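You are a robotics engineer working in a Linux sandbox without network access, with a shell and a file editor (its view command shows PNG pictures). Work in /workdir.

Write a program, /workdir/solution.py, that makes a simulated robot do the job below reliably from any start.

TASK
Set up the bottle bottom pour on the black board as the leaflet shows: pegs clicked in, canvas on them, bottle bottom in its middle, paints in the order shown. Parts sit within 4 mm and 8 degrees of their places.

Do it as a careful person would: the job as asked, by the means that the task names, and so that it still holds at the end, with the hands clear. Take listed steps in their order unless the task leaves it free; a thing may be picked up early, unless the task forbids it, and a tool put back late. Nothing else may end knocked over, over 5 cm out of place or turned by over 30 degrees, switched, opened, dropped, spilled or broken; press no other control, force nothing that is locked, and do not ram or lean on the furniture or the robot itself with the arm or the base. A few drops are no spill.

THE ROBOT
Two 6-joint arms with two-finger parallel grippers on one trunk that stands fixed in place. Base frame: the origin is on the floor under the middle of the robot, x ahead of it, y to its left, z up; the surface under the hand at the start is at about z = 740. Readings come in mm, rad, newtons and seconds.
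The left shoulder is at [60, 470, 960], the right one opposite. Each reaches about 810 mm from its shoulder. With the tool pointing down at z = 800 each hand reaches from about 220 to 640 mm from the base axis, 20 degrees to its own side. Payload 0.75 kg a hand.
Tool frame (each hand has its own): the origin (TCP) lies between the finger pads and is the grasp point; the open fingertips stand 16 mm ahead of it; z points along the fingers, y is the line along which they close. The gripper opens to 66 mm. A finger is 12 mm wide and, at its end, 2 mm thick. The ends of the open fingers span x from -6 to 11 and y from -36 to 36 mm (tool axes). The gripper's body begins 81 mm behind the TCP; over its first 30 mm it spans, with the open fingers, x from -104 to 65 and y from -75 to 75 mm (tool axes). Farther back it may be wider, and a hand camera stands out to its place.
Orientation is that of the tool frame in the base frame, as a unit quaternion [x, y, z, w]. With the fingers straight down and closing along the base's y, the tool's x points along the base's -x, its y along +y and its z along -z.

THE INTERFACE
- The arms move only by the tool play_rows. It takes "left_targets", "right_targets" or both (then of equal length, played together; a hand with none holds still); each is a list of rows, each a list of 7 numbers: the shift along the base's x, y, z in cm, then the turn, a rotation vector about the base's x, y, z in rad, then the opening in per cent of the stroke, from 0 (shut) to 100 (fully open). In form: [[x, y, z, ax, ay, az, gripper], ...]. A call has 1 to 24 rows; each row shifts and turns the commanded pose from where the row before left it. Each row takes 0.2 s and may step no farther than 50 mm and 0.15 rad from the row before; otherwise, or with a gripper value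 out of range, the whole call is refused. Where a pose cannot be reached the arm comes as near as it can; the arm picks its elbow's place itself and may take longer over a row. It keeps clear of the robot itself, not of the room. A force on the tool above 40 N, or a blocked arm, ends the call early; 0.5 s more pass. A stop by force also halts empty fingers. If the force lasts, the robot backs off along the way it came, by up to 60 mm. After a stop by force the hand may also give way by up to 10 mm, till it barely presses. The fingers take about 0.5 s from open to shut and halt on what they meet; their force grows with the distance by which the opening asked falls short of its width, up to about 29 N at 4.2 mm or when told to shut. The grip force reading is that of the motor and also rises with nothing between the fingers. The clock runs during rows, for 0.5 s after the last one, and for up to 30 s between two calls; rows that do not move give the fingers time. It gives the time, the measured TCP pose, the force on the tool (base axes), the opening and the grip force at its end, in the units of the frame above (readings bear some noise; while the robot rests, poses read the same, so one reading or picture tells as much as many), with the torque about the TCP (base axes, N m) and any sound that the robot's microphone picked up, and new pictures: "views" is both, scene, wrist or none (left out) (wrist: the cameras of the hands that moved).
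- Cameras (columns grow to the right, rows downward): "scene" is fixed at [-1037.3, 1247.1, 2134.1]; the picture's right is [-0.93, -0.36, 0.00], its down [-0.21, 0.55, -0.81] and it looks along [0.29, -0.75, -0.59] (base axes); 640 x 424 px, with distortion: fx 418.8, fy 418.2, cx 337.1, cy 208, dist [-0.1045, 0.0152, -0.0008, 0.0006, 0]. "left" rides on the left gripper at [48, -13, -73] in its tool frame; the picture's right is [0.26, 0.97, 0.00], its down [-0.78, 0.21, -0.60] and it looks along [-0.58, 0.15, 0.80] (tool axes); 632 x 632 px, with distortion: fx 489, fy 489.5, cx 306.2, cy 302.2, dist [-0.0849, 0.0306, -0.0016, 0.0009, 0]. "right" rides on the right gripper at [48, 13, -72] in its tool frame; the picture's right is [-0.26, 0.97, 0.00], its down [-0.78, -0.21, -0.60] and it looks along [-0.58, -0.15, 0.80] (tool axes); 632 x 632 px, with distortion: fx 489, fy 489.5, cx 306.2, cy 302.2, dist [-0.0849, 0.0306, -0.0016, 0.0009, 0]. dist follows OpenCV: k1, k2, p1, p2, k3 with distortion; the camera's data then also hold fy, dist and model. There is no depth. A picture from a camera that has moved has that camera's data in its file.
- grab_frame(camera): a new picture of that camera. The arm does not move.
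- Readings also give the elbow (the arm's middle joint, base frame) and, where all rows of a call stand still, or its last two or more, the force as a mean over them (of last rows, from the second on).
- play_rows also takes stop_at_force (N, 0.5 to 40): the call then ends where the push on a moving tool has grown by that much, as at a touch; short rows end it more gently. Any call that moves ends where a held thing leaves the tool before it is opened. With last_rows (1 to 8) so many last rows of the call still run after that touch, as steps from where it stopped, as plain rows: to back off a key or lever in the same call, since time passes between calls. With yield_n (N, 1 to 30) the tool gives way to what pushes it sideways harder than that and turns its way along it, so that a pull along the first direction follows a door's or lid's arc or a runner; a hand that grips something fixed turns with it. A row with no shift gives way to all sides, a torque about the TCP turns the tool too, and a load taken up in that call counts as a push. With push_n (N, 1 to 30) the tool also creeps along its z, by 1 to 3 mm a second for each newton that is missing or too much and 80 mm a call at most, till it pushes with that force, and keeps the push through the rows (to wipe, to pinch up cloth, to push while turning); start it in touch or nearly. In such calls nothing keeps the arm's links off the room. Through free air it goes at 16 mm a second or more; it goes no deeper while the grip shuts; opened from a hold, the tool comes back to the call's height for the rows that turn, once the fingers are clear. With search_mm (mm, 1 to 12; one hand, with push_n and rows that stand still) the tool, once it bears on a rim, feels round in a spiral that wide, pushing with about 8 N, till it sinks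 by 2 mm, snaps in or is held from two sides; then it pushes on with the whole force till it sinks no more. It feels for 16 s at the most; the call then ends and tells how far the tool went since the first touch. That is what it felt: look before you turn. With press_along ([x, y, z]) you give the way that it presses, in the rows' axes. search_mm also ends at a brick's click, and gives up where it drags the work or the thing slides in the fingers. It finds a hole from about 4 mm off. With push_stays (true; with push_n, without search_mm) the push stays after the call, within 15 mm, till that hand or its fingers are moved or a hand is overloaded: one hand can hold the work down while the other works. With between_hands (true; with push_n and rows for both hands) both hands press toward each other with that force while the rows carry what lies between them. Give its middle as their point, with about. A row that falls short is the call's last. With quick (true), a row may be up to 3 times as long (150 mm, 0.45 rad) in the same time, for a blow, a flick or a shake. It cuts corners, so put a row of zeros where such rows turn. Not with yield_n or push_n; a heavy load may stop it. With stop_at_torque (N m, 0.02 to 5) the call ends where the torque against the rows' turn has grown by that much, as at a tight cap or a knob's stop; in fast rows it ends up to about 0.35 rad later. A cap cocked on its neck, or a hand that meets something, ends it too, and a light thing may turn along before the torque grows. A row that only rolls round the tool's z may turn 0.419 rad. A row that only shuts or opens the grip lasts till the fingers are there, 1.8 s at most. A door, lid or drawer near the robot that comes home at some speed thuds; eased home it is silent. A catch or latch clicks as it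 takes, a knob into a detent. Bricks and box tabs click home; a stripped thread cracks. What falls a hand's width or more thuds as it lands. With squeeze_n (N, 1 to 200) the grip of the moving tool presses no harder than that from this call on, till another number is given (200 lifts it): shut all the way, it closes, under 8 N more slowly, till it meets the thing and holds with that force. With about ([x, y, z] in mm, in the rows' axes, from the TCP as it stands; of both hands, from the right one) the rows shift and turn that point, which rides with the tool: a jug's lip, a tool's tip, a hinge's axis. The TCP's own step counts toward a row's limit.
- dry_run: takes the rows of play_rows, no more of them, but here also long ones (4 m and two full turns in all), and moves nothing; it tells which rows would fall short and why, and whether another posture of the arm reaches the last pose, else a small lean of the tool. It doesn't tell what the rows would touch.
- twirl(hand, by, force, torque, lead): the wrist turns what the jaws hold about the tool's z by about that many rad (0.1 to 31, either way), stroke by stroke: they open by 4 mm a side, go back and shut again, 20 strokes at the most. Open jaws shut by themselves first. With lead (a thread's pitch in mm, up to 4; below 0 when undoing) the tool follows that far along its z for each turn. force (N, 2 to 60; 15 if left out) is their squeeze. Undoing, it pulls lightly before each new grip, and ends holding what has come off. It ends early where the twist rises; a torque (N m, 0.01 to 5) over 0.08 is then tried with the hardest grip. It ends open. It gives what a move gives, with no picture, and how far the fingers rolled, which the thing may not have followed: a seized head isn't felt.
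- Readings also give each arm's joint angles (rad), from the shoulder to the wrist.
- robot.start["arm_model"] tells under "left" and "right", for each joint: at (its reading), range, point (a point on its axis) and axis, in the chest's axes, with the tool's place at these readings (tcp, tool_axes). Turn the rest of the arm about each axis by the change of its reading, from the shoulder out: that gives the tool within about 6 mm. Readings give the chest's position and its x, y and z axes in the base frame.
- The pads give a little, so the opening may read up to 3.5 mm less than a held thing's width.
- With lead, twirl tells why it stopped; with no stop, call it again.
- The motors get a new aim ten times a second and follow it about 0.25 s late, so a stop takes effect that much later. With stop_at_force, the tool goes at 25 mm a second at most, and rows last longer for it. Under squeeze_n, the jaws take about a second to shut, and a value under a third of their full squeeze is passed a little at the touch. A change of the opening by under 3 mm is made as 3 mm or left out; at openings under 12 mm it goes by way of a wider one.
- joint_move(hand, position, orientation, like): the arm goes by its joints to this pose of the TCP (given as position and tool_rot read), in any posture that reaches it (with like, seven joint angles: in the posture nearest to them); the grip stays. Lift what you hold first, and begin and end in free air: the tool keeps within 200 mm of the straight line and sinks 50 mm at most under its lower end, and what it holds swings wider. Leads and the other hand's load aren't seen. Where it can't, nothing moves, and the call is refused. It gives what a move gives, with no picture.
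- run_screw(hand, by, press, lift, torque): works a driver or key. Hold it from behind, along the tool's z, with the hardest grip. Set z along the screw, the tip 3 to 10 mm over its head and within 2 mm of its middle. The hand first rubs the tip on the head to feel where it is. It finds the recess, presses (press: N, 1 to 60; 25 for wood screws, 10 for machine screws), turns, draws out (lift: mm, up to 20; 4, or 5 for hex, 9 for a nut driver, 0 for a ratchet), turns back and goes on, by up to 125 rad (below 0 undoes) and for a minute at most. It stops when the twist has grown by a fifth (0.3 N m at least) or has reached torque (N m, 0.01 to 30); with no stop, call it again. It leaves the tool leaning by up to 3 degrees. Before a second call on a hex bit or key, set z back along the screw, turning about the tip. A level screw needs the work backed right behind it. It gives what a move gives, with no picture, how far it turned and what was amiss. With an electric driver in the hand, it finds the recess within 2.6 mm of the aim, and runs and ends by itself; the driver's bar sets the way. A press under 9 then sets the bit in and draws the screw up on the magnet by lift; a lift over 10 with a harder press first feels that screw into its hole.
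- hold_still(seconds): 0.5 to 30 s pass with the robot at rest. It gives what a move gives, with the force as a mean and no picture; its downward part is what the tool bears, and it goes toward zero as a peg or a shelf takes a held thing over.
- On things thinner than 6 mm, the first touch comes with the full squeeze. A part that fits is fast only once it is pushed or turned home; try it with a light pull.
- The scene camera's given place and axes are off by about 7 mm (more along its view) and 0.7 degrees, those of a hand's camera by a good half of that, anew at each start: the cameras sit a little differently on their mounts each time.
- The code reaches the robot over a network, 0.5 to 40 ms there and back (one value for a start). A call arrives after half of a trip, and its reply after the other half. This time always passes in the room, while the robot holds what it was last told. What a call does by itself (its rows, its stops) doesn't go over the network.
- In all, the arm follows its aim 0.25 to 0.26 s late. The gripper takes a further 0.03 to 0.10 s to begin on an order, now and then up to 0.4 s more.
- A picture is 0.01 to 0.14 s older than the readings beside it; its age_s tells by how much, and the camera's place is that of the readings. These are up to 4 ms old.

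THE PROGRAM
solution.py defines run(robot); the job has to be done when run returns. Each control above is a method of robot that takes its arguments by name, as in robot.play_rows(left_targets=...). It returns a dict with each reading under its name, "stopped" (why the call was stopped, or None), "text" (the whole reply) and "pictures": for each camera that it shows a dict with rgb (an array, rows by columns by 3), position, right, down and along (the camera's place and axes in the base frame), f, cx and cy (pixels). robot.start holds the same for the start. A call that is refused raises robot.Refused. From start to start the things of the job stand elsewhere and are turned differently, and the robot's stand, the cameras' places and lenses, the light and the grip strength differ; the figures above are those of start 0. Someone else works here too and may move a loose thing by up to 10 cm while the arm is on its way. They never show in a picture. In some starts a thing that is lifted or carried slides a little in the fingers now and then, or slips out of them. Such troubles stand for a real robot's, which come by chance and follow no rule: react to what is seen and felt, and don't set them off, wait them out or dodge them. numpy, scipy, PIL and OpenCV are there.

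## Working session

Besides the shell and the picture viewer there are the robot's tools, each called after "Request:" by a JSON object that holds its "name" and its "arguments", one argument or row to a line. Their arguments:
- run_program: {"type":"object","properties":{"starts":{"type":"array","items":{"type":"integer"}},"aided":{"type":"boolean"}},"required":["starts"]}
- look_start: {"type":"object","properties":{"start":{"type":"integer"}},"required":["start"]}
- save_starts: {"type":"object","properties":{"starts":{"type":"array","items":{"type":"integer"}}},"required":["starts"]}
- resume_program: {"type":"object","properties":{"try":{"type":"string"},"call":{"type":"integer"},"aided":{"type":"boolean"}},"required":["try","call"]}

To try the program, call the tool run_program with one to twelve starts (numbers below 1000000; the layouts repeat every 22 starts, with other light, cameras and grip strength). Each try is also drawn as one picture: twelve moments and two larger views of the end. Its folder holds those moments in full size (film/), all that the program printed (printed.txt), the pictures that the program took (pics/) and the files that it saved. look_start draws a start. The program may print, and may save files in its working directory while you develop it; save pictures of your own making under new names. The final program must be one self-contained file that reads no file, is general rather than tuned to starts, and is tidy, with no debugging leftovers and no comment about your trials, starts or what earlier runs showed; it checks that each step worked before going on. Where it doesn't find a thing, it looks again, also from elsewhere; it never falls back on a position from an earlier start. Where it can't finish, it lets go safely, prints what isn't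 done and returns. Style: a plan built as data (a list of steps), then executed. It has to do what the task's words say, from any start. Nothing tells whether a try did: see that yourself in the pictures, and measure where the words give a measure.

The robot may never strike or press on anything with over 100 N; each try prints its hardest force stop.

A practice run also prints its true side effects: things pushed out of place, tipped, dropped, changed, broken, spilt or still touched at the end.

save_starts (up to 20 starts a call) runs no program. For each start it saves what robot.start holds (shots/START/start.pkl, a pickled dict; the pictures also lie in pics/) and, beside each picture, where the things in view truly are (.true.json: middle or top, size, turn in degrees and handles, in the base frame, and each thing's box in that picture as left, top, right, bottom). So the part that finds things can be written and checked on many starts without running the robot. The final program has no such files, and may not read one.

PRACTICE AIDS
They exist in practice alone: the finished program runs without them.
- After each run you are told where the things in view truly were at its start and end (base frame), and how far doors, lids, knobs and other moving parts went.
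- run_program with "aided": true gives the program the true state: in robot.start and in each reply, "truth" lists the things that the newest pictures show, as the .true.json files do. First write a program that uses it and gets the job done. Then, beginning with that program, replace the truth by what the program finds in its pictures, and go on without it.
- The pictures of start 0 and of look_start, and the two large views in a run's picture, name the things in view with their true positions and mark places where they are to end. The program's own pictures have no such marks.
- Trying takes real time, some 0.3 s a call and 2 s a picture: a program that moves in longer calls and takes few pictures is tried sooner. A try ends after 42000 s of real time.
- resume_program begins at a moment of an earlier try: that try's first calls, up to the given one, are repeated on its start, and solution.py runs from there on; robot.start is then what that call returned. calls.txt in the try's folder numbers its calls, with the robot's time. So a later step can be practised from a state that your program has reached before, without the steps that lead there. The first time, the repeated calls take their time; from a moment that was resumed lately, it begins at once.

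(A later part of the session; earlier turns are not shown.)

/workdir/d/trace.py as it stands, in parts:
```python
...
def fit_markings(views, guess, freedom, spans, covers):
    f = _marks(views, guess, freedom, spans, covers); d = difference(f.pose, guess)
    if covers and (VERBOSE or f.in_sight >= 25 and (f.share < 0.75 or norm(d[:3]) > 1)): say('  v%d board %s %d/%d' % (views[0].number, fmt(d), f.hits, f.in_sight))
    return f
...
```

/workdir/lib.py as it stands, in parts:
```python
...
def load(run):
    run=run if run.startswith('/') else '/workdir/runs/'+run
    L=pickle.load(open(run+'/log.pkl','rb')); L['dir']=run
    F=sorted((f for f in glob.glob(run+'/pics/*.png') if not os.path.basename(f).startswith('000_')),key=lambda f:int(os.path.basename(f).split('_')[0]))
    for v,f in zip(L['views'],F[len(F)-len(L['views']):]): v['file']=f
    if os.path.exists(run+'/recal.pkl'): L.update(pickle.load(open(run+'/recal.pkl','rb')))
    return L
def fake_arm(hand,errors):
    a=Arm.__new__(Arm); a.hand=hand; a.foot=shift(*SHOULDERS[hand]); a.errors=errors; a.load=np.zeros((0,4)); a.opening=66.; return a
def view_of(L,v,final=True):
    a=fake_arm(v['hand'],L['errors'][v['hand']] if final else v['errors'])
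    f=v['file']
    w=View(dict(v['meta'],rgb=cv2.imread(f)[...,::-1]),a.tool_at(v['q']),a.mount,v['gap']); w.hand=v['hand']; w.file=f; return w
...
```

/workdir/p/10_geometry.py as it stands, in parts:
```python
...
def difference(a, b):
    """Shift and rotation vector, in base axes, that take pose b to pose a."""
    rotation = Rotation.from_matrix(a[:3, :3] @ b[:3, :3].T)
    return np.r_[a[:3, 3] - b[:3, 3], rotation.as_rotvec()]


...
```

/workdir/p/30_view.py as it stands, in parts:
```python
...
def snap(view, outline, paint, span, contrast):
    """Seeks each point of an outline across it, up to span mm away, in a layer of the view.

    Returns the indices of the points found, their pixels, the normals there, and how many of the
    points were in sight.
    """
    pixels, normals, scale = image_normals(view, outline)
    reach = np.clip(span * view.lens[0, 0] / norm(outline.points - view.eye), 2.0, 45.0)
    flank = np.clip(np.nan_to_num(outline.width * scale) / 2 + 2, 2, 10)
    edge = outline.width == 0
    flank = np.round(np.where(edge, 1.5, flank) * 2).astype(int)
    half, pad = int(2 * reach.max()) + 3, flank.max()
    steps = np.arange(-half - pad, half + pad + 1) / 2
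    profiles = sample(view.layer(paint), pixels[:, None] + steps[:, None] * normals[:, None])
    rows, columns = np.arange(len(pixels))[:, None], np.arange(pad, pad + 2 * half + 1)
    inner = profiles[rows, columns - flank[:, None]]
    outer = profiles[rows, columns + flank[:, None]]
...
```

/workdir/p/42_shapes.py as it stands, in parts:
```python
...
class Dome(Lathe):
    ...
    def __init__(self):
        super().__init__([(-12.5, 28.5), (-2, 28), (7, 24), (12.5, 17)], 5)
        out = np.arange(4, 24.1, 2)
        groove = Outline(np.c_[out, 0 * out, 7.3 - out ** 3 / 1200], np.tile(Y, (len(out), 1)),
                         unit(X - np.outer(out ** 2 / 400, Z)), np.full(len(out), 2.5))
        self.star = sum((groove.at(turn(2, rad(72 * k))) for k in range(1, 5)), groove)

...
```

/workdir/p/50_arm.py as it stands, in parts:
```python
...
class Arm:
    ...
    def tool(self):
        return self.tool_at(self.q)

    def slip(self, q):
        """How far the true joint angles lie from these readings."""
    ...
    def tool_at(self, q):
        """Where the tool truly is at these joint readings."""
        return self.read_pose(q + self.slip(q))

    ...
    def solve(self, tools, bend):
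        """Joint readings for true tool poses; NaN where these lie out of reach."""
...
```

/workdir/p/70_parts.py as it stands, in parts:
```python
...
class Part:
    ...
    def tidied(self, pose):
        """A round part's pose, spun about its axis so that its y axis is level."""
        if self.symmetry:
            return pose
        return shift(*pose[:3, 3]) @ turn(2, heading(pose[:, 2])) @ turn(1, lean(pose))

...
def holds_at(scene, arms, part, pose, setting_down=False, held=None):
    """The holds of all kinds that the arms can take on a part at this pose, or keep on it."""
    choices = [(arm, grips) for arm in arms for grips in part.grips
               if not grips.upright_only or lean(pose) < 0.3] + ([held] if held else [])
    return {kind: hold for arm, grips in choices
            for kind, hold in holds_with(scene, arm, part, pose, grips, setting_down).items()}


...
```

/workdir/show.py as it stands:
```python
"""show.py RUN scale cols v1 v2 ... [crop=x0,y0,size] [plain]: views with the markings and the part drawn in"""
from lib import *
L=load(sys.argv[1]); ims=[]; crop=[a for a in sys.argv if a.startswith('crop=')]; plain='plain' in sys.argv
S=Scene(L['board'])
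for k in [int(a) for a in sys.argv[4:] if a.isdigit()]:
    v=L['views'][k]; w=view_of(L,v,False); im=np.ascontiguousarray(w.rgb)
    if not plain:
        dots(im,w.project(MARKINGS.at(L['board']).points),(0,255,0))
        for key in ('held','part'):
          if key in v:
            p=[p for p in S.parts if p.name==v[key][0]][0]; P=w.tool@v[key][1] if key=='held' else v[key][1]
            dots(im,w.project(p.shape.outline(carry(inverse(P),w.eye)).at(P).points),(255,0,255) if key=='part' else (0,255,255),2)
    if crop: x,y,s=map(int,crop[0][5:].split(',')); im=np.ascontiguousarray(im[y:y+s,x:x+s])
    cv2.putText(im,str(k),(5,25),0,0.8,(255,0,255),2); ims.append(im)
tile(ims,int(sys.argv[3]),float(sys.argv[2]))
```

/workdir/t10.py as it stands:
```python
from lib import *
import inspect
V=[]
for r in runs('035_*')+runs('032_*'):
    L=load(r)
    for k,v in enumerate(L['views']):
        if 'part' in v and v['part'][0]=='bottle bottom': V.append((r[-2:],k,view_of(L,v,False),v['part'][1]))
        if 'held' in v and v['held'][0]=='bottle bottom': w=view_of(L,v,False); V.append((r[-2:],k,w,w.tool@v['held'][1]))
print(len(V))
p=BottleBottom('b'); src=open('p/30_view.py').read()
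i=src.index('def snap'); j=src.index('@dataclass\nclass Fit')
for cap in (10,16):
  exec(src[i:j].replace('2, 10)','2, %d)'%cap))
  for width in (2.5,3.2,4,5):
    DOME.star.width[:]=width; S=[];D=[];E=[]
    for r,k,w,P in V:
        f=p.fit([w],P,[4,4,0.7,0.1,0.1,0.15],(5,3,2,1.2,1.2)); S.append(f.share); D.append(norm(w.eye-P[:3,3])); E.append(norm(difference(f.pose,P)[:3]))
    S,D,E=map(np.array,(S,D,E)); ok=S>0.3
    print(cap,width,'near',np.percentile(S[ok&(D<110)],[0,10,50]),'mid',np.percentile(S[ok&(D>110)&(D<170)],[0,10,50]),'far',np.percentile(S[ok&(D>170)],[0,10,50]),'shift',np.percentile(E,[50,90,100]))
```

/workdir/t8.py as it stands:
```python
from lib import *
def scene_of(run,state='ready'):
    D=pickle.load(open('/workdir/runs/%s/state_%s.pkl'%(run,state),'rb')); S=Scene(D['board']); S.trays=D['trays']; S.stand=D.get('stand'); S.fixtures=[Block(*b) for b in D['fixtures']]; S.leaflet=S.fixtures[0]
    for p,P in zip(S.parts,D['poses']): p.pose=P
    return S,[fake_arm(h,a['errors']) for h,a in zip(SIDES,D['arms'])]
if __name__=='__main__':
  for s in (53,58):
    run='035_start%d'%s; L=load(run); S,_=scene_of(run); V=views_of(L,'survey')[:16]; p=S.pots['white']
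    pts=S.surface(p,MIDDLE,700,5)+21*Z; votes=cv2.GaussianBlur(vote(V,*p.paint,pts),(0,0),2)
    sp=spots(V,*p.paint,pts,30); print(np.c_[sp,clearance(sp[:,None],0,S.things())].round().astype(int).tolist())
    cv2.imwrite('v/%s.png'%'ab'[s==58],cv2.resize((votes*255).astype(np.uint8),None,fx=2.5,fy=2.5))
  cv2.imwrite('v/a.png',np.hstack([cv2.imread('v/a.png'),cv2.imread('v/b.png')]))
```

```bash
cd /workdir && sed -i 's/np.full(len(out), 2.5))/np.full(len(out), 3.8))/' p/42_shapes.py && sed -i 's|/ 2 + 2, 2, 10)|/ 2 + 2, 2, 16)|' p/30_view.py && sed -i 's/for cap in (10,16)/for cap in (16,)/; s/(2.5,3.2,4,5)/(3.2,3.8)/' t10.py && python t10.py; awk '/checkpoint peg 4/,/checkpoint canvas/' runs/035_start53/dev.txt | cut -c1-150; python - <<'EOF'
from lib import *
L=load('035_start53')
for k in range(108,142): v=L['views'][k]; print(k,v['hand'],v['q'],v['gap'],[ (t['centre'],t['yaw']) for t in v['truth'] or [] if 'canvas' in t['name']])
print(L['errors'])
EOF
```

```text
151
16 3.2 near [0.85 0.89 0.93] mid [0.96 0.99 1.  ] far [0.94 0.98 1.  ] shift [0.13 0.32 0.53]
16 3.8 near [0.91 0.96 1.  ] mid [0.98 0.99 1.  ] far [0.94 0.97 1.  ] shift [0.15 0.33 0.56]
== checkpoint peg 4 call 557
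 plan canvas left g17 tilt 68 cost 2.3 -> left g17 tilt 64 cost 2.6 GOAL
  v110 confirm  [1.6 2.8 0.4 | -0.3 0.4 -0.1] 75/77
  v111 confirm  [1.8 0.9 0.1 | 0.3 -0.1 -1.4] 60/68
  v112 confirm  [2.1 -0.2 0.2 | 0.1 0.2 -0.9] 62/67
  #574 shut gap 22.0
  v113 in hand [-7.2 -0.2 4.9 | 0.1 1.4 -0.5] 38/55 (slid 51/56) gap 16.3
#579 REFUSED joint_move it found no way there; nothing moved
#582 REFUSED joint_move it found no way there; nothing moved
  v114 in hand [-0.4 -1.1 0.1 | 0.8 -0.7 -0.2] 46/56 (slid 45/47) gap 16.3
  #594 shut gap 16.7
  v115 lying [-6.0 -7.7 0.1 | -0.4 0.1 -3.2] 65/67
  v116 lying [-4.5 -2.8 0.1 | -0.4 0.2 -3.9] 65/68
  v117 lying [-3.2 -2.3 0.1 | -0.3 0.0 -3.6] 60/67
  v118 lying [-3.5 -2.9 0.0 | -0.4 0.0 -3.2] 65/67
  v119 lying [-3.5 -2.8 -0.1 | -0.3 0.1 -3.5] 59/66
  v120 confirm  [-3.0 -2.6 -0.1 | -0.3 -0.4 -3.7] 232/243
 plan canvas left g17 tilt 64 cost 2.2 -> left g17 tilt 64 cost 2.1 GOAL
  v122 confirm FAIL [-5.0 -3.9 -0.5 | -0.3 0.6 -0.6] 85/86
!! the canvas is not where it was thought to be
  v124 located [395.4  -4.7 793.8] lean 0
 plan canvas left g17 tilt 64 cost 2.3 -> left g17 tilt 64 cost 2.1 GOAL
  v125 confirm FAIL [-5.1 -4.1 -0.5 | -0.3 0.4 -0.5] 84/85
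!! the canvas is not where it was thought to be
  v127 located [395.4  -4.7 794.2] lean 0
 plan canvas left g17 tilt 64 cost 2.2 -> left g17 tilt 64 cost 2.1 GOAL
  v128 confirm FAIL [-5.3 -4.1 -0.7 | -0.3 0.4 -0.2] 85/86
!! the canvas is not where it was thought to be
  v130 located [395.1  -4.8 793.9] lean 0
 plan canvas left g17 tilt 64 cost 2.2 -> left g17 tilt 64 cost 2.1 GOAL
  v131 confirm FAIL [-5.2 -4.2 -0.5 | -0.3 0.4 -0.3] 83/84
!! the canvas is not where it was thought to be
  v133 located [395.3  -4.8 794.5] lean 0
 plan canvas left g17 tilt 64 cost 2.2 -> left g17 tilt 64 cost 2.1 GOAL
  v134 confirm  [2.3 -1.9 -1.2 | -0.3 0.4 -0.6] 66/66
  v135 confirm  [0.6 -0.7 -0.2 | -0.2 -0.4 0.7] 67/70
  v136 confirm  [-0.7 -1.0 0.1 | 0.1 -0.1 -0.1] 67/71
  #698 shut gap 25.1
  v137 in hand [8.8 -2.3 -3.1 | 1.3 0.9 0.1] 31/63 (slid 47/60) gap 16.3
  v138 in hand [-0.3 -0.1 -0.8 | -0.1 -0.5 -0.0] 47/60 (slid 49/60) gap 16.3
  #710 shut gap 16.7
  v139 lying [3.2 -7.4 0.2 | 0.2 -0.1 -1.8] 62/67
  v140 lying [0.2 -1.1 -0.1 | -0.1 -0.2 0.4] 60/66
  v141 confirm  [0.2 -0.6 -0.1 | -0.3 -0.3 0.4] 253/261
miss [0.6 0. ]
== checkpoint canvas call 735
108 left [-0.89  0.22  2.17  0.24 -0.01  2.53] 66.1 [([554.0, 347.0, 787.0], -88.0), ([504.0, 345.0, 759.0], -88.0)]
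109 left [-1.23  0.17  2.06  0.93  0.33  2.86] 66.1 [([554.0, 347.0, 787.0], -88.0), ([504.0, 345.0, 759.0], -88.0)]
110 left [ 0.38  0.92  1.48 -1.09  1.48 -2.22] 36.1 [([554.0, 347.0, 787.0], -88.0), ([504.0, 345.0, 759.0], -88.0)]
111 left [ 0.33  0.93  1.51 -1.13  1.45 -2.21] 36.1 [([554.0, 347.0, 787.0], -88.0), ([504.0, 345.0, 759.0], -88.0)]
112 left [ 0.29  0.94  1.49 -1.14  1.44 -2.21] 36.1 [([554.0, 347.0, 787.0], -88.0), ([504.0, 345.0, 759.0], -88.0)]
113 left [ 0.29  0.75  1.54 -1.12  1.5  -2.34] 16.3 [([554.0, 352.0, 840.0], -88.0), ([504.0, 345.0, 759.0], -88.0)]
114 left [-0.63  0.46  2.    1.36 -0.84  0.87] 16.3 [([391.0, -1.0, 846.0], -94.0), ([504.0, 345.0, 759.0], -88.0)]
115 left [-0.63  0.69  1.99  1.15 -0.91  1.15] 22.4 [([392.0, -11.0, 794.0], -92.0), ([504.0, 345.0, 759.0], -88.0)]
116 left [-0.63  0.68  2.02  1.08 -0.9   1.2 ] 22.0 [([394.0, -6.0, 794.0], -93.0), ([504.0, 345.0, 759.0], -88.0)]
117 left [-0.65  0.66  2.07  0.95 -0.87  1.26] 21.7 [([394.0, -6.0, 794.0], -93.0), ([504.0, 345.0, 759.0], -88.0)]
118 left [-0.68  0.66  2.1   0.84 -0.87  1.31] 21.7 [([394.0, -6.0, 794.0], -93.0), ([504.0, 345.0, 759.0], -88.0)]
119 left [-0.7   0.65  2.12  0.74 -0.86  1.35] 21.7 [([394.0, -6.0, 794.0], -93.0), ([504.0, 345.0, 759.0], -88.0)]
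120 left [-0.65  0.21  2.13  1.   -0.5   2.19] 65.7 [([395.0, -6.0, 794.0], -93.0), ([504.0, 345.0, 759.0], -88.0)]
121 left [-1.13  0.18  1.98  1.42  0.24  2.24] 65.7 [([395.0, -6.0, 794.0], -93.0), ([504.0, 345.0, 759.0], -88.0)]
122 left [-0.48  0.72  1.9   1.41 -0.98  1.04] 35.0 [([395.0, -6.0, 794.0], -93.0), ([504.0, 345.0, 759.0], -88.0)]
123 left [-0.51  0.32  1.91  1.52 -0.77  1.87] 65.7 [([395.0, -6.0, 794.0], -93.0), ([504.0, 345.0, 759.0], -88.0)]
124 left [-0.92  0.27  1.63  2.61 -0.8   1.97] 65.7 [([395.0, -6.0, 794.0], -93.0), ([504.0, 345.0, 759.0], -88.0)]
125 left [-0.48  0.72  1.91  1.41 -0.98  1.03] 35.0 [([395.0, -6.0, 794.0], -93.0), ([504.0, 345.0, 759.0], -88.0)]
126 left [-0.51  0.33  1.9   1.53 -0.77  1.87] 66.1 [([395.0, -6.0, 794.0], -93.0), ([504.0, 345.0, 759.0], -88.0)]
127 left [-0.92  0.27  1.63  2.6  -0.8   1.97] 66.1 [([395.0, -6.0, 794.0], -93.0), ([504.0, 345.0, 759.0], -88.0)]
128 left [-0.48  0.71  1.91  1.4  -0.98  1.03] 36.5 [([395.0, -6.0, 794.0], -93.0), ([504.0, 345.0, 759.0], -88.0)]
129 left [-0.51  0.33  1.91  1.52 -0.77  1.87] 65.7 [([395.0, -6.0, 794.0], -93.0), ([504.0, 345.0, 759.0], -88.0)]
130 left [-0.92  0.27  1.64  2.61 -0.8   1.97] 65.7 [([395.0, -6.0, 794.0], -93.0), ([504.0, 345.0, 759.0], -88.0)]
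131 left [-0.48  0.72  1.91  1.41 -0.98  1.03] 35.0 [([395.0, -6.0, 794.0], -93.0), ([504.0, 345.0, 759.0], -88.0)]
132 left [-0.51  0.33  1.9   1.53 -0.77  1.86] 65.7 [([395.0, -6.0, 794.0], -93.0), ([504.0, 345.0, 759.0], -88.0)]
133 left [-0.92  0.27  1.63  2.61 -0.8   1.97] 65.7 [([395.0, -6.0, 794.0], -93.0), ([504.0, 345.0, 759.0], -88.0)]
134 left [-0.48  0.71  1.9   1.41 -0.97 -2.12] 36.1 [([395.0, -6.0, 794.0], -93.0), ([504.0, 345.0, 759.0], -88.0)]
135 left [-0.53  0.76  1.82  1.39 -0.96 -2.16] 36.1 [([395.0, -6.0, 794.0], -93.0), ([504.0, 345.0, 759.0], -88.0)]
136 left [-0.58  0.78  1.79  1.34 -0.93 -2.15] 36.1 [([394.0, -8.0, 794.0], -93.0), ([504.0, 345.0, 759.0], -88.0)]
137 left [-0.58  0.56  1.83  1.5  -0.89 -2.39] 16.3 [([394.0, 0.0, 847.0], -93.0), ([504.0, 345.0, 759.0], -88.0)]
138 left [-0.58  0.54  1.87  1.41 -0.85 -2.36] 16.3 [([401.0, 1.0, 849.0], -90.0), ([504.0, 345.0, 759.0], -88.0)]
139 left [-0.59  0.75  1.83  1.26 -0.89 -2.12] 23.6 [([401.0, -10.0, 794.0], -90.0), ([504.0, 345.0, 759.0], -88.0)]
140 left [-0.59  0.73  1.89  1.19 -0.88 -2.07] 23.6 [([398.0, -4.0, 794.0], -89.0), ([504.0, 345.0, 759.0], -88.0)]
141 left [-0.47  0.37  1.96  1.44 -1.    2.48] 65.4 [([398.0, -4.0, 794.0], -89.0), ([504.0, 345.0, 759.0], -88.0)]
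{'left': array([-0.01,  0.  , -0.  ,  0.02,  0.01, -0.04,  2.22, -0.39, -0.09,  0.  , -0.  , -0.  ,  3.19,  0.44, -0.79,  0.  , -0.  , -0.  ]), 'right': array([ 0.01, -0.  , -0.  , -0.04, -0.03,  0.02, -6.44,  3.38, -0.14, -0.  ,  0.01,  0.  ,  2.55, -1.11, -4.5 ,  0.01, -0.  ,  0.  ])}
```

```bash
cd /workdir && grep -B6 -A3 '^!!' runs/035_start52/dev.txt | cut -c1-170; grep -n 'stop' runs/035_start5[278]/dev.txt | cut -c1-250
```

```text
#362 REFUSED joint_move it found no way there; nothing moved
  v73 in hand [0.2 -0.0 -0.1 | 0.1 -0.3 0.1] 20/20 (slid 23/24) gap 17.5
  v74 in hand [0.1 -0.0 -0.0 | 0.1 -0.1 0.1] 20/20 (slid 23/24) gap 17.5
   #378 stopped in row 7 (left hand): the force on the tool passed its limit at 42 N (the readings are from after the stop); the commanded pose is now the measured one st
  #378 press 8 [ 0.5 -0.1  9.5] F[-4.  4.  9.]
  v75 confirm FAIL [0.4 -0.8 6.4 | 1.4 0.9 -0.0] 54/79
!! the peg 2 is not where it was thought to be
  v78 located [507.8 110.6 778.6] lean 2
 plan peg 2 left g19 tilt 13 cost 0.0 -> left g19 tilt 15 cost 0.0 GOAL
  v79 confirm  [-1.4 0.8 -0.1 | -0.1 -0.0 0.0] 40/40
--
  v130 confirm  [-0.6 -0.7 0.9 | 0.5 0.2 -0.0] 94/94
miss [1.1 0. ]
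== checkpoint bottle bottom call 696
 plan navy paint right g42 tilt 25 cost 0.4 -> right g42 tilt 58 cost 0.5 [376. -72. 787.]
  v132 confirm  [0.6 0.6 -0.4 | 0.5 -0.0 -0.6] 43/44
  #705 approach err [-12.9 -4.3 14.2 | -1.1 -1.2 0.6]
!! the right arm has no straight way
 plan navy paint right g42 tilt 26 cost 0.4 -> right g42 tilt 58 cost 0.5 [376. -72. 787.]
  v133 confirm FAIL [5.9 -0.1 0.2 | 3.4 0.1 -1.0] 15/41
!! the navy paint is not where it was thought to be
  v138 located [ 661.2 -401.9  761. ] lean 83
 plan navy paint right g42 tilt 38 cost 1.5 -> right g42 tilt 46 cost 0.6 [376. -72. 787.]
  v139 confirm  [0.3 0.1 -0.3 | -1.1 -0.2 -0.6] 29/29
  #742 approach err [-17.5 -5.7 2.9 | -0.8 0.1 0.6]
!! the right arm has no straight way
 plan navy paint right g42 tilt 12 cost 1.9 -> right g42 tilt 75 cost 0.6 [376. -72. 787.]
  v140 confirm FAIL [1.4 -2.5 0.0 | 2.5 0.4 0.8] 7/48
!! the navy paint is not where it was thought to be
  v142 located [ 679.7 -385.8  761.1] lean 84
 plan navy paint right g42 tilt 24 cost 2.0 -> right g42 tilt 22 cost 0.2 [376. -72. 782.]
  v143 confirm  [0.4 0.4 -0.7 | 0.5 0.2 -0.6] 36/50
--
#825 REFUSED joint_move it found no way there; nothing moved
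  v155 in hand [-0.0 -0.2 0.1 | 0.2 0.2 -0.5] 27/29 (slid 28/29) gap 40.3
  v156 in hand [0.0 0.0 -0.1 | 0.0 0.1 -0.1] 25/29 (slid 24/29) gap 40.3
  v156 board [0.7 -0.8 0.0 | 0.0 0.0 0.0] 34/34
  v157 board [0.1 0.5 0.0 | 0.0 0.0 0.1] 102/193
  v157 confirm FAIL [-0.8 0.7 -0.3 | -0.8 2.0 0.0] 61/113
!! the navy paint is not where it was thought to be
  v160 located [596.8 165.5 775.2] lean 3
miss [2.5 0.1]
== checkpoint navy paint call 856
runs/035_start52/dev.txt:58:   #378 stopped in row 7 (left hand): the force on the tool passed its limit at 42 N (the readings are from after the stop); the commanded pose is now the measured one stopped in row 7 (left hand): the force on the tool pa
runs/035_start57/dev.txt:53:   #349 stopped in row 5 (left hand): the force on the tool passed its limit at 42 N (the readings are from after the stop); the commanded pose is now the measured one stopped in row 5 (left hand): the force on the tool pa
runs/035_start58/dev.txt:46:   #418 stopped in row 10 (left hand): the force on the tool passed its limit at 40 N (the readings are from after the stop); the commanded pose is now the measured one stopped in row 10 (left hand): the force on the tool 
```

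```bash
cd /workdir && cat t4.py; sed -n 50,72p runs/035_start52/dev.txt | cut -c1-140; echo; sed -n 46,62p runs/035_start57/dev.txt | cut -c1-140; echo;  sed -n 38,56p runs/035_start58/dev.txt | cut -c1-140; python t4.py 035_start52 372 381;  python t4.py 035_start52 700 708; python t4.py 035_start52 738 745
```

```text
from lib import *
L=load(sys.argv[1]); a,b=int(sys.argv[2]),int(sys.argv[3])
np.set_printoptions(precision=3, suppress=True, linewidth=200)
for m in L['moves']:
    if a<=m['n']<=b:
        A=fake_arm(m['hand'],L['errors'][m['hand']])
        print(m['n'],m['kind'],'rows',0 if m['aims'] is None else len(m['aims']),'q',m['q'],'q-aim',m['q']-m['aim'],'dq',m['q']-m['q0'],'F',np.round(m['F']),A.tool_at(m['q'])[:3,3].round(1))
  v69 confirm  [0.6 0.6 -0.2 | -0.0 -2.2 0.1] 40/40
  v70 confirm  [0.2 -0.2 -0.2 | -0.0 1.1 0.2] 42/44
  v71 confirm  [-1.2 0.3 -0.6 | -0.0 3.8 -0.6] 38/38
  #358 shut gap 17.5
  v72 in hand [0.4 -0.2 0.0 | -0.0 -0.4 -0.0] 20/20 (slid 23/24) gap 17.5
#362 REFUSED joint_move it found no way there; nothing moved
  v73 in hand [0.2 -0.0 -0.1 | 0.1 -0.3 0.1] 20/20 (slid 23/24) gap 17.5
  v74 in hand [0.1 -0.0 -0.0 | 0.1 -0.1 0.1] 20/20 (slid 23/24) gap 17.5
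   #378 stopped in row 7 (left hand): the force on the tool passed its limit at 42 N (the readings are from after the stop); the commanded p
  #378 press 8 [ 0.5 -0.1  9.5] F[-4.  4.  9.]
  v75 confirm FAIL [0.4 -0.8 6.4 | 1.4 0.9 -0.0] 54/79
!! the peg 2 is not where it was thought to be
  v78 located [507.8 110.6 778.6] lean 2
 plan peg 2 left g19 tilt 13 cost 0.0 -> left g19 tilt 15 cost 0.0 GOAL
  v79 confirm  [-1.4 0.8 -0.1 | -0.1 -0.0 0.0] 40/40
  v80 confirm  [-0.2 -0.2 -0.1 | -0.5 -0.3 0.0] 39/39
  v81 confirm  [-0.5 0.6 -0.2 | 0.1 0.0 -0.0] 38/38
  #413 shut gap 17.3
  v82 in hand [-0.3 -0.0 0.8 | -1.3 -0.8 0.4] 23/24 (slid 24/25) gap 17.3
  v83 in hand [-0.1 -0.0 0.4 | -0.9 -0.5 0.2] 25/26 (slid 24/25) gap 17.3
  v84 in hand [-0.1 -0.0 0.1 | -0.1 -0.2 0.0] 24/26 (slid 24/25) gap 17.3
  v85 in hand [0.5 -0.1 -0.5 | 0.3 0.5 -0.1] 24/26 (slid 23/24) gap 17.3
  #433 press 8 [ 0.2 -0.4  5.5] F[-9.  8. 20.]

#333 REFUSED joint_move it found no way there; nothing moved
#335 REFUSED joint_move it found no way there; nothing moved
  v65 in hand [0.2 -0.1 -0.4 | 0.1 -0.6 0.1] 19/19 (slid 23/23) gap 17.4
  v66 in hand [0.1 -0.0 -0.1 | 0.1 -0.4 0.2] 19/20 (slid 23/24) gap 17.4
  #346 press 8 [ 0.3 -0.8  4.8] F[-5.  6. 21.]
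  #347 press 15 [ 0.4 -1.1  4.3] F[-7.  8. 30.]
  #348 press 22 [ 0.3 -1.   3.9] F[-2.  2. 37.]
   #349 stopped in row 5 (left hand): the force on the tool passed its limit at 42 N (the readings are from after the stop); the commanded p
  #349 press 29 [-0.  -1.2  4.2] F[-5.  6.  5.]
  v67 confirm  [0.7 -1.2 3.3 | 5.1 2.5 -0.0] 72/79
  #369 shut gap 0.0
  #375 press 8 [-0.2 -0.1  5.4] F[-12. -14.  16.]
  #376 press 15 [-0.3 -0.3  4.9] F[-6. -6. 23.]
   #377 None heard: snap
  #377 press 22 [-1.4  1.2  1. ] F[-1.  1. 28.]
  #379 shut gap 0.0
  v70 located [457.2  12.8 768. ] lean 0

  v79 confirm  [-0.1 -0.1 -0.7 | -0.8 -0.4 0.2] 44/45
  v80 confirm  [0.4 -0.1 -0.5 | -1.3 -0.7 -0.5] 28/37
  #400 shut gap 17.4
  v81 in hand [0.4 -0.2 -0.0 | 0.1 -0.4 0.1] 18/19 (slid 22/26) gap 17.4
  v82 in hand [1.7 -0.2 1.2 | 0.3 0.1 0.4] 20/21 (slid 22/22) gap 17.4
  v83 in hand [0.0 0.0 0.2 | 0.1 0.2 0.2] 21/21 (slid 21/21) gap 17.4
  #416 press 8 [ 0.3 -0.3  6.9] F[-7.  4. 25.]
  #417 press 15 [ 0.5 -0.8  6.2] F[-10.   5.  31.]
   #418 stopped in row 10 (left hand): the force on the tool passed its limit at 40 N (the readings are from after the stop); the commanded 
  #418 press 22 [ 0.4 -1.3  6. ] F[-2.  2.  0.]
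  v84 confirm  [1.4 -1.9 4.3 | 7.2 4.7 0.0] 72/80
  #434 shut gap 0.0
  #441 press 8 [1.4 0.3 4.7] F[10. -7. 20.]
  #442 press 15 [ 1.6 -0.   4.5] F[ 7. -6. 26.]
  #443 press 22 [0.9 0.7 2.9] F[-4.  3. 30.]
   #444 None heard: snap
  #444 press 29 [-0.6  2.5 -1.5] F[-7.  7. 36.]
  #446 shut gap 0.0
  v87 located [471.8  93.1 767.8] lean 1
372 play rows 2 q [-0.549  0.702  1.886  0.826 -0.632  2.654] q-aim [-0.004  0.044  0.009  0.003  0.001  0.003] dq [ 0.001  0.    -0.001  0.002  0.    -0.001] F [-3.  1. -7.] [501.4 119.9 789.6]
374 play rows 2 q [-0.547  0.71   1.886  0.819 -0.644  2.66 ] q-aim [-0.003  0.01   0.008 -0.004  0.002  0.008] dq [ 0.002  0.008 -0.001 -0.007 -0.012  0.005] F [-6.  3.  6.] [501.3 119.9 787.5]
375 play rows 2 q [-0.546  0.709  1.885  0.818 -0.642  2.659] q-aim [-0.003  0.045  0.008 -0.005 -0.005  0.014] dq [ 0.001 -0.002 -0.001 -0.     0.002 -0.   ] F [ 6. -2. -8.] [502.2 120.3 788.4]
376 play rows 2 q [-0.549  0.703  1.885  0.82  -0.635  2.648] q-aim [ 0.002  0.04   0.008 -0.003  0.003  0.005] dq [-0.003 -0.006  0.     0.002  0.007 -0.012] F [ 5. -2. -9.] [502.1 119.6 790.3]
377 play rows 4 q [-0.548  0.717  1.882  0.812 -0.646  2.656] q-aim [-0.004 -0.006  0.014  0.013  0.011 -0.01 ] dq [ 0.001  0.014 -0.003 -0.008 -0.011  0.008] F [-16.   8.  17.] [501.9 119.5 785.5]
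378 play rows 5 q [-0.55   0.716  1.883  0.794 -0.644  2.676] q-aim [0. 0. 0. 0. 0. 0.] dq [-0.003 -0.001  0.002 -0.018  0.002  0.021] F [-4.  4.  9.] [502.3 119.4 785.9]
380 play rows 0 q [-0.55   0.715  1.883  0.796 -0.643  2.673] q-aim [-0.001  0.021  0.004  0.004  0.004 -0.003] dq [ 0.    -0.    -0.     0.001  0.    -0.001] F [-1.  0.  0.] [502.4 119.5 786.1]
381 play rows 0 q [-0.55   0.716  1.883  0.796 -0.643  2.675] q-aim [-0.001  0.021  0.004  0.003  0.004 -0.002] dq [-0.     0.    -0.    -0.001 -0.     0.001] F [ 0.  0. -2.] [502.4 119.4 786.1]
700 play rows 0 q [-0.03   0.964  0.928  0.405  1.382 -1.804] q-aim [ 0.001  0.008  0.005 -0.004 -0.003  0.   ] dq [-0.003 -0.     0.001 -0.003  0.001 -0.004] F [-8.  1.  1.] [ 605.4 -413.2  805. ]
702 play rows 3 q [-0.031  1.002  0.865  0.407  1.404 -1.793] q-aim [ 0.     0.004  0.02  -0.006 -0.005 -0.004] dq [-0.     0.038 -0.063  0.002  0.022  0.011] F [-14.  -1.   3.] [ 612.2 -412.7  801.7]
703 play rows 4 q [-0.03   1.052  0.768  0.41   1.443 -1.775] q-aim [ 0.001  0.006  0.004 -0.006  0.003 -0.001] dq [ 0.     0.049 -0.097  0.003  0.039  0.018] F [-24.   1.   4.] [ 621.9 -411.8  801.6]
704 play rows 3 q [-0.033  1.09   0.695  0.424  1.461 -1.767] q-aim [-0.002 -0.008  0.024 -0.001 -0.014 -0.012] dq [-0.003  0.038 -0.073  0.014  0.019  0.008] F [-23.  -0.   6.] [ 630.6 -411.   801.4]
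705 play rows 4 q [-0.032  1.155  0.568  0.425  1.517 -1.744] q-aim [-0.005 -0.012  0.018 -0.    -0.009 -0.015] dq [ 0.001  0.065 -0.128  0.001  0.056  0.024] F [-24.   0.   8.] [ 638.1 -410.3  800.6]
706 play rows 0 q [-0.032  1.156  0.567  0.426  1.517 -1.743] q-aim [-0.005 -0.012  0.017  0.    -0.009 -0.014] dq [ 0.     0.    -0.001  0.     0.     0.   ] F [-21.   0.   8.] [ 638.3 -410.2  800.6]
707 play rows 7 q [-0.029  0.966  0.914  0.402  1.384 -1.799] q-aim [-0.001  0.057 -0.011 -0.002  0.008  0.002] dq [ 0.004 -0.19   0.348 -0.024 -0.133 -0.056] F [24. -1. -5.] [ 608.  -412.6  807.6]
708 swing rows 6 q [-0.031  0.957  0.929  0.415  1.378 -1.798] q-aim [ 0.002  0.055 -0.011 -0.007  0.01  -0.005] dq [-0.002 -0.009  0.015  0.014 -0.007  0.001] F [24.  0. -3.] [ 607.2 -411.6  809.4]
739 play rows 3 q [-0.144  1.064  0.871  0.634  1.38   1.022] q-aim [-0.005  0.01   0.011 -0.002 -0.001 -0.005] dq [ 0.003  0.044 -0.071  0.     0.024  0.024] F [-21.   3.   3.] [ 620.7 -440.1  785.7]
740 play rows 4 q [-0.137  1.101  0.799  0.63   1.402  1.04 ] q-aim [-0.003  0.006  0.014 -0.006 -0.002 -0.004] dq [ 0.007  0.036 -0.072 -0.004  0.022  0.018] F [-18.   1.   4.] [ 628.5 -437.5  784.9]
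741 play rows 4 q [-0.133  1.159  0.69   0.633  1.441  1.083] q-aim [-0.004  0.017 -0.006 -0.006  0.01   0.   ] dq [ 0.004  0.058 -0.109  0.003  0.04   0.042] F [-24.   3.   3.] [ 637.4 -435.1  783.2]
742 play rows 4 q [-0.127  1.197  0.616  0.635  1.458  1.105] q-aim [-0.004  0.001  0.025 -0.008 -0.007 -0.001] dq [ 0.006  0.039 -0.074  0.002  0.016  0.023] F [-8. -0.  4.] [ 644.2 -432.1  782.1]
743 play rows 0 q [-0.127  1.199  0.614  0.635  1.458  1.105] q-aim [-0.004  0.002  0.022 -0.007 -0.006 -0.001] dq [ 0.     0.001 -0.003  0.     0.001 -0.   ] F [-17.   2.   3.] [ 644.4 -432.   782.1]
744 play rows 7 q [-0.148  1.015  0.941  0.64   1.353  0.994] q-aim [ 0.002  0.05  -0.001 -0.002  0.002 -0.001] dq [-0.021 -0.184  0.328  0.005 -0.105 -0.111] F [23. -2. -6.] [ 615.9 -441.5  794.1]
745 swing rows 6 q [-0.041  0.874  0.828  0.389  1.316  1.223] q-aim [-0.002  0.047  0.018  0.005  0.002 -0.003] dq [ 0.107 -0.141 -0.113 -0.251 -0.037  0.229] F [-0. -0. -6.] [ 653.6 -425.3  886.6]
```

```bash
cd /workdir && python show.py 035_start52 0.6 4 74 75 132 133 139 140 157 158
```

```text
(no output)
```

View /workdir/v/a.png

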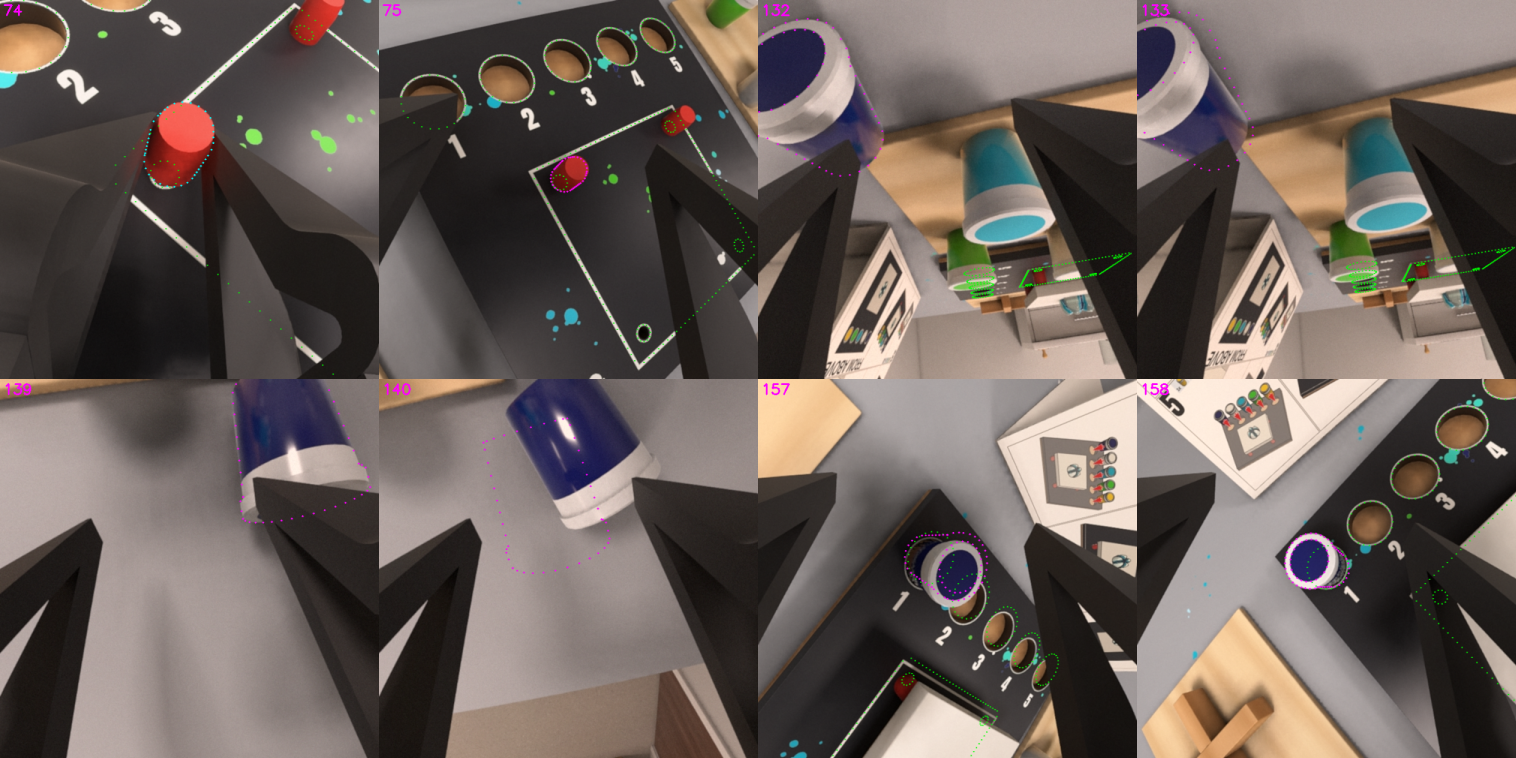

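```bash
cd /workdir && cat > t11.py <<'EOF'
from t8 import *
S,A=scene_of('035_start52','bottle_bottom'); p=S.pots['navy']; print(p.pose)
L=load('035_start52')
for k in (132,133,139,140): print(k,[(t['centre'],t['yaw'],t['tilt']) for t in L['views'][k]['truth'] if 'navy' in t['name']], L['views'][k]['part'][1][:3,3])
H=holds_at(S,A,p,p.tidied(p.pose))
for h in sorted(H.values(),key=lambda h:h.cost)[:8]: print(h.arm.hand,h.cost,h.tool[:3,3],h.tool[:3,2],h.way,h.hover,h.arm.tool_at(h.hover)[:3,3],h.arm.solve(h.tool,np.sign(h.hover[4])))
for k in range(150,162): v=L['views'][k]; print(k,v['hand'],v['q'],v['call'])
EOF
python t11.py; python t4.py 035_start52 838 850
```

```text
[[  -0.      1.      0.08  650.2 ]
 [  -0.11    0.08   -0.99 -403.06]
 [  -0.99   -0.01    0.11  761.07]
 [   0.      0.      0.      1.  ]]
132 [([652.0, -402.0, 760.0], -19.0, 83)] [ 650.76 -402.5   760.71]
133 [([662.0, -400.0, 760.0], -149.0, 83)] [ 656.63 -402.62  761.43]
139 [([662.0, -400.0, 760.0], -149.0, 83)] [ 661.53 -401.79  760.64]
140 [([681.0, -385.0, 760.0], -129.0, 83)] [ 662.95 -404.28  760.66]
right 0.4490584989216896 [ 650.46 -406.48  766.21] [-0.03  0.43 -0.9 ] [0. 0. 1.] [-0.03  0.96  0.92  0.41  1.38 -1.8 ] [ 605.92 -410.85  806.43] [-0.03  1.02  0.96  0.42  1.3  -1.84]
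right 0.5280426347624932 [ 650.82 -410.98  764.06] [-0.03  0.43 -0.9 ] [0. 0. 1.] [-0.04  0.97  0.91  0.41  1.39  1.34] [ 607.36 -414.94  804.54] [-0.04  1.04  0.93  0.42  1.31  1.3 ]
right 0.6943001797131738 [ 650.77 -410.44  766.67] [-0.03  0.43 -0.9 ] [0. 0. 1.] [-0.03  0.97  0.91  0.41  1.39 -1.8 ] [ 607.37 -414.44  806.97] [-0.03  1.03  0.94  0.42  1.31 -1.84]
right 0.7733750891337454 [ 651.13 -414.95  764.52] [-0.03  0.43 -0.9 ] [0. 0. 1.] [-0.04  0.97  0.92  0.41  1.39  1.33] [ 606.49 -418.63  804.9 ] [-0.04  1.05  0.91  0.42  1.33  1.3 ]
right 1.0533909294492791 [ 649.97 -409.1   765.73] [ 0.18 -0.1  -0.98] [0. 0. 1.] [ 0.15  0.97  0.85 -0.15  1.21  1.68] [ 649.93 -409.11  810.72] [ 0.15  1.04  0.87 -0.15  1.12  1.69]
right 1.0622592675225864 [ 649.58 -405.21  765.78] [ 0.16  0.16 -0.97] [0. 0. 1.] [ 0.07  0.97  0.85  0.15  1.21 -1.67] [ 649.54 -405.21  810.78] [ 0.07  1.04  0.87  0.16  1.12 -1.69]
right 1.071113464793457 [ 649.59 -404.15  765.16] [ 0.18 -0.1  -0.98] [0. 0. 1.] [ 0.16  0.97  0.85 -0.15  1.21 -1.45] [ 649.54 -404.15  810.15] [ 0.16  1.04  0.87 -0.16  1.12 -1.44]
right 1.0811660064358808 [ 650.19 -410.12  765.07] [ 0.16  0.16 -0.97] [0. 0. 1.] [0.06 0.97 0.85 0.16 1.21 1.46] [ 650.15 -410.12  810.06] [0.06 1.04 0.87 0.16 1.12 1.44]
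150 right [ 0.81  0.4   1.58 -0.12  1.15 -1.14] 801
151 left [-1.    0.92  0.9  -0.17  1.01 -2.54] 810
152 left [-1.    0.94  0.94 -0.19  0.94 -2.48] 815
153 left [-0.99  0.95  0.99 -0.23  0.86 -2.46] 820
154 left [-0.99  0.89  0.96 -0.22  0.96 -2.48] 823
155 left [-0.5   0.7   1.78  0.21 -0.55 -0.15] 829
156 left [-0.5   0.78  1.77  0.18 -0.6  -0.12] 834
157 left [-0.52  0.43  1.72  0.66  0.35  1.44] 844
158 left [-0.73  0.37  1.71  0.94  0.28  2.77] 848
159 left [-0.54  0.42  1.7   0.73  0.34  1.76] 852
160 left [-0.74  0.34  1.71  0.88  0.3   2.83] 856
161 right [ 0.6   0.79  1.06 -0.02  1.34  1.14] 865
838 play rows 0 q [-0.505  0.827  1.747  0.159 -0.639 -0.11 ] q-aim [ 0.001  0.006  0.012 -0.006  0.008  0.006] dq [-0.     0.    -0.001 -0.     0.    -0.   ] F [-7.  5.  5.] [593.9 166.9 781.9]
839 play rows 9 q [-0.505  0.708  1.778  0.176 -0.55  -0.13 ] q-aim [ 0.001  0.046 -0.003 -0.004  0.003  0.   ] dq [ 0.    -0.118  0.031  0.016  0.089 -0.019] F [ 12.  -4. -10.] [595.1 167.2 826.2]
840 play rows 0 q [-0.506  0.707  1.779  0.17  -0.549 -0.121] q-aim [ 0.001  0.045 -0.002 -0.009  0.004  0.009] dq [-0.001 -0.001  0.001 -0.005  0.001  0.009] F [ 9. -5. -9.] [595.  167.4 826.5]
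841 swing rows 6 q [-0.511  0.421  1.752  0.38  -0.105  0.688] q-aim [ 0.003  0.046  0.014 -0.03  -0.007  0.023] dq [-0.005 -0.286 -0.027  0.21   0.444  0.809] F [ 1.  1. -7.] [590.5 180.3 932.4]
842 swing rows 6 q [-0.519  0.432  1.722  0.647  0.351  1.451] q-aim [-0.     0.005  0.012 -0.001 -0.001 -0.001] dq [-0.009  0.011 -0.03   0.267  0.456  0.763] F [-11.   7.   1.] [571.4 240.8 886.2]
843 play rows 0 q [-0.519  0.433  1.72   0.658  0.354  1.443] q-aim [-0.     0.005  0.011  0.009  0.003 -0.009] dq [ 0.     0.    -0.001  0.01   0.003 -0.008] F [-9.  4.  1.] [572.  241.7 886.6]
845 play rows 0 q [-0.519  0.433  1.72   0.65   0.354  1.449] q-aim [-0.     0.006  0.011  0.002  0.002 -0.003] dq [ 0.     0.    -0.001 -0.007 -0.001  0.006] F [-7.  4.  2.] [571.8 241.2 886.3]
846 swing rows 6 q [-0.733  0.368  1.71   0.941  0.282  2.773] q-aim [ 0.002  0.043  0.011  0.009  0.004 -0.021] dq [-0.214 -0.065 -0.01   0.29  -0.072  1.324] F [ 4. -3. -5.] [532.7 129.4 943.8]
847 play rows 0 q [-0.733  0.367  1.71   0.944  0.28   2.774] q-aim [ 0.003  0.042  0.011  0.012  0.002 -0.02 ] dq [ 0.001 -0.001  0.     0.003 -0.002  0.001] F [ 4. -4. -5.] [533.  129.3 944.7]
849 play rows 0 q [-0.733  0.367  1.709  0.945  0.28   2.773] q-aim [ 0.002  0.042  0.01   0.014  0.002 -0.021] dq [-0.001 -0.    -0.001  0.001  0.    -0.001] F [ 5. -4. -4.] [533.  128.9 945.3]
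850 swing rows 6 q [-0.541  0.416  1.699  0.725  0.335  1.763] q-aim [-0.003  0.005  0.014  0.001 -0.     0.01 ] dq [ 0.192  0.05  -0.011 -0.22   0.055 -1.01 ] F [-12.   7.   1.] [578.4 226.  908. ]
```

```bash
cd /workdir && cat > t11.py <<'EOF'
from lib import *
L=load('035_start52'); np.set_printoptions(precision=3)
print(L['errors'])
for k in (157,158,159,160):
    v=L['views'][k]; w=view_of(L,v,False); a=fake_arm(v['hand'],v['errors'])
    f=fit_markings([w],L['board'],[30]*3+[0.2]*3,(12,7,5,3,1.5,1.5),[])
    print(k,v['q'],a.slip(v['q']),difference(f.pose,L['board']),f.hits,f.in_sight,v['meta']['age_s'])
EOF
python t11.py; python show.py 035_start52 1 2 157 159
```

```text
{'left': array([ 0.001,  0.005, -0.002, -0.016,  0.064,  0.027, 12.388,  0.76 ,  0.373,  0.002, -0.003,  0.   , -1.605,  2.456,  1.979, -0.   ,  0.004,  0.   ]), 'right': array([ -0.006,   0.   ,   0.002,   0.015,  -0.054,  -0.009, -11.483,  -0.886,   0.649,  -0.001,  -0.003,  -0.001,  -2.093,   2.039,   1.288,  -0.006,  -0.006,  -0.   ])}
157 [-0.519  0.433  1.72   0.658  0.354  1.443] [ 0.017  0.031 -0.051 -0.06   0.074  0.087] [-6.554 -0.477  0.18  -0.001  0.015 -0.014] 135 187 0.043
158 [-0.733  0.367  1.71   0.944  0.28   2.774] [ 0.021  0.028 -0.042 -0.077  0.061  0.105] [ 0.768 -0.129 -0.164  0.    -0.007  0.002] 89 113 0.049
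159 [-0.541  0.417  1.698  0.725  0.336  1.761] [ 0.017  0.031 -0.05  -0.066  0.071  0.092] [ 0.204  0.377  0.522  0.004  0.001 -0.   ] 78 113 0.031
160 [-0.744  0.344  1.707  0.881  0.303  2.834] [ 0.021  0.029 -0.042 -0.071  0.061  0.099] [ 0.69  -0.058 -0.431  0.001 -0.006  0.002] 92 119 0.037
```

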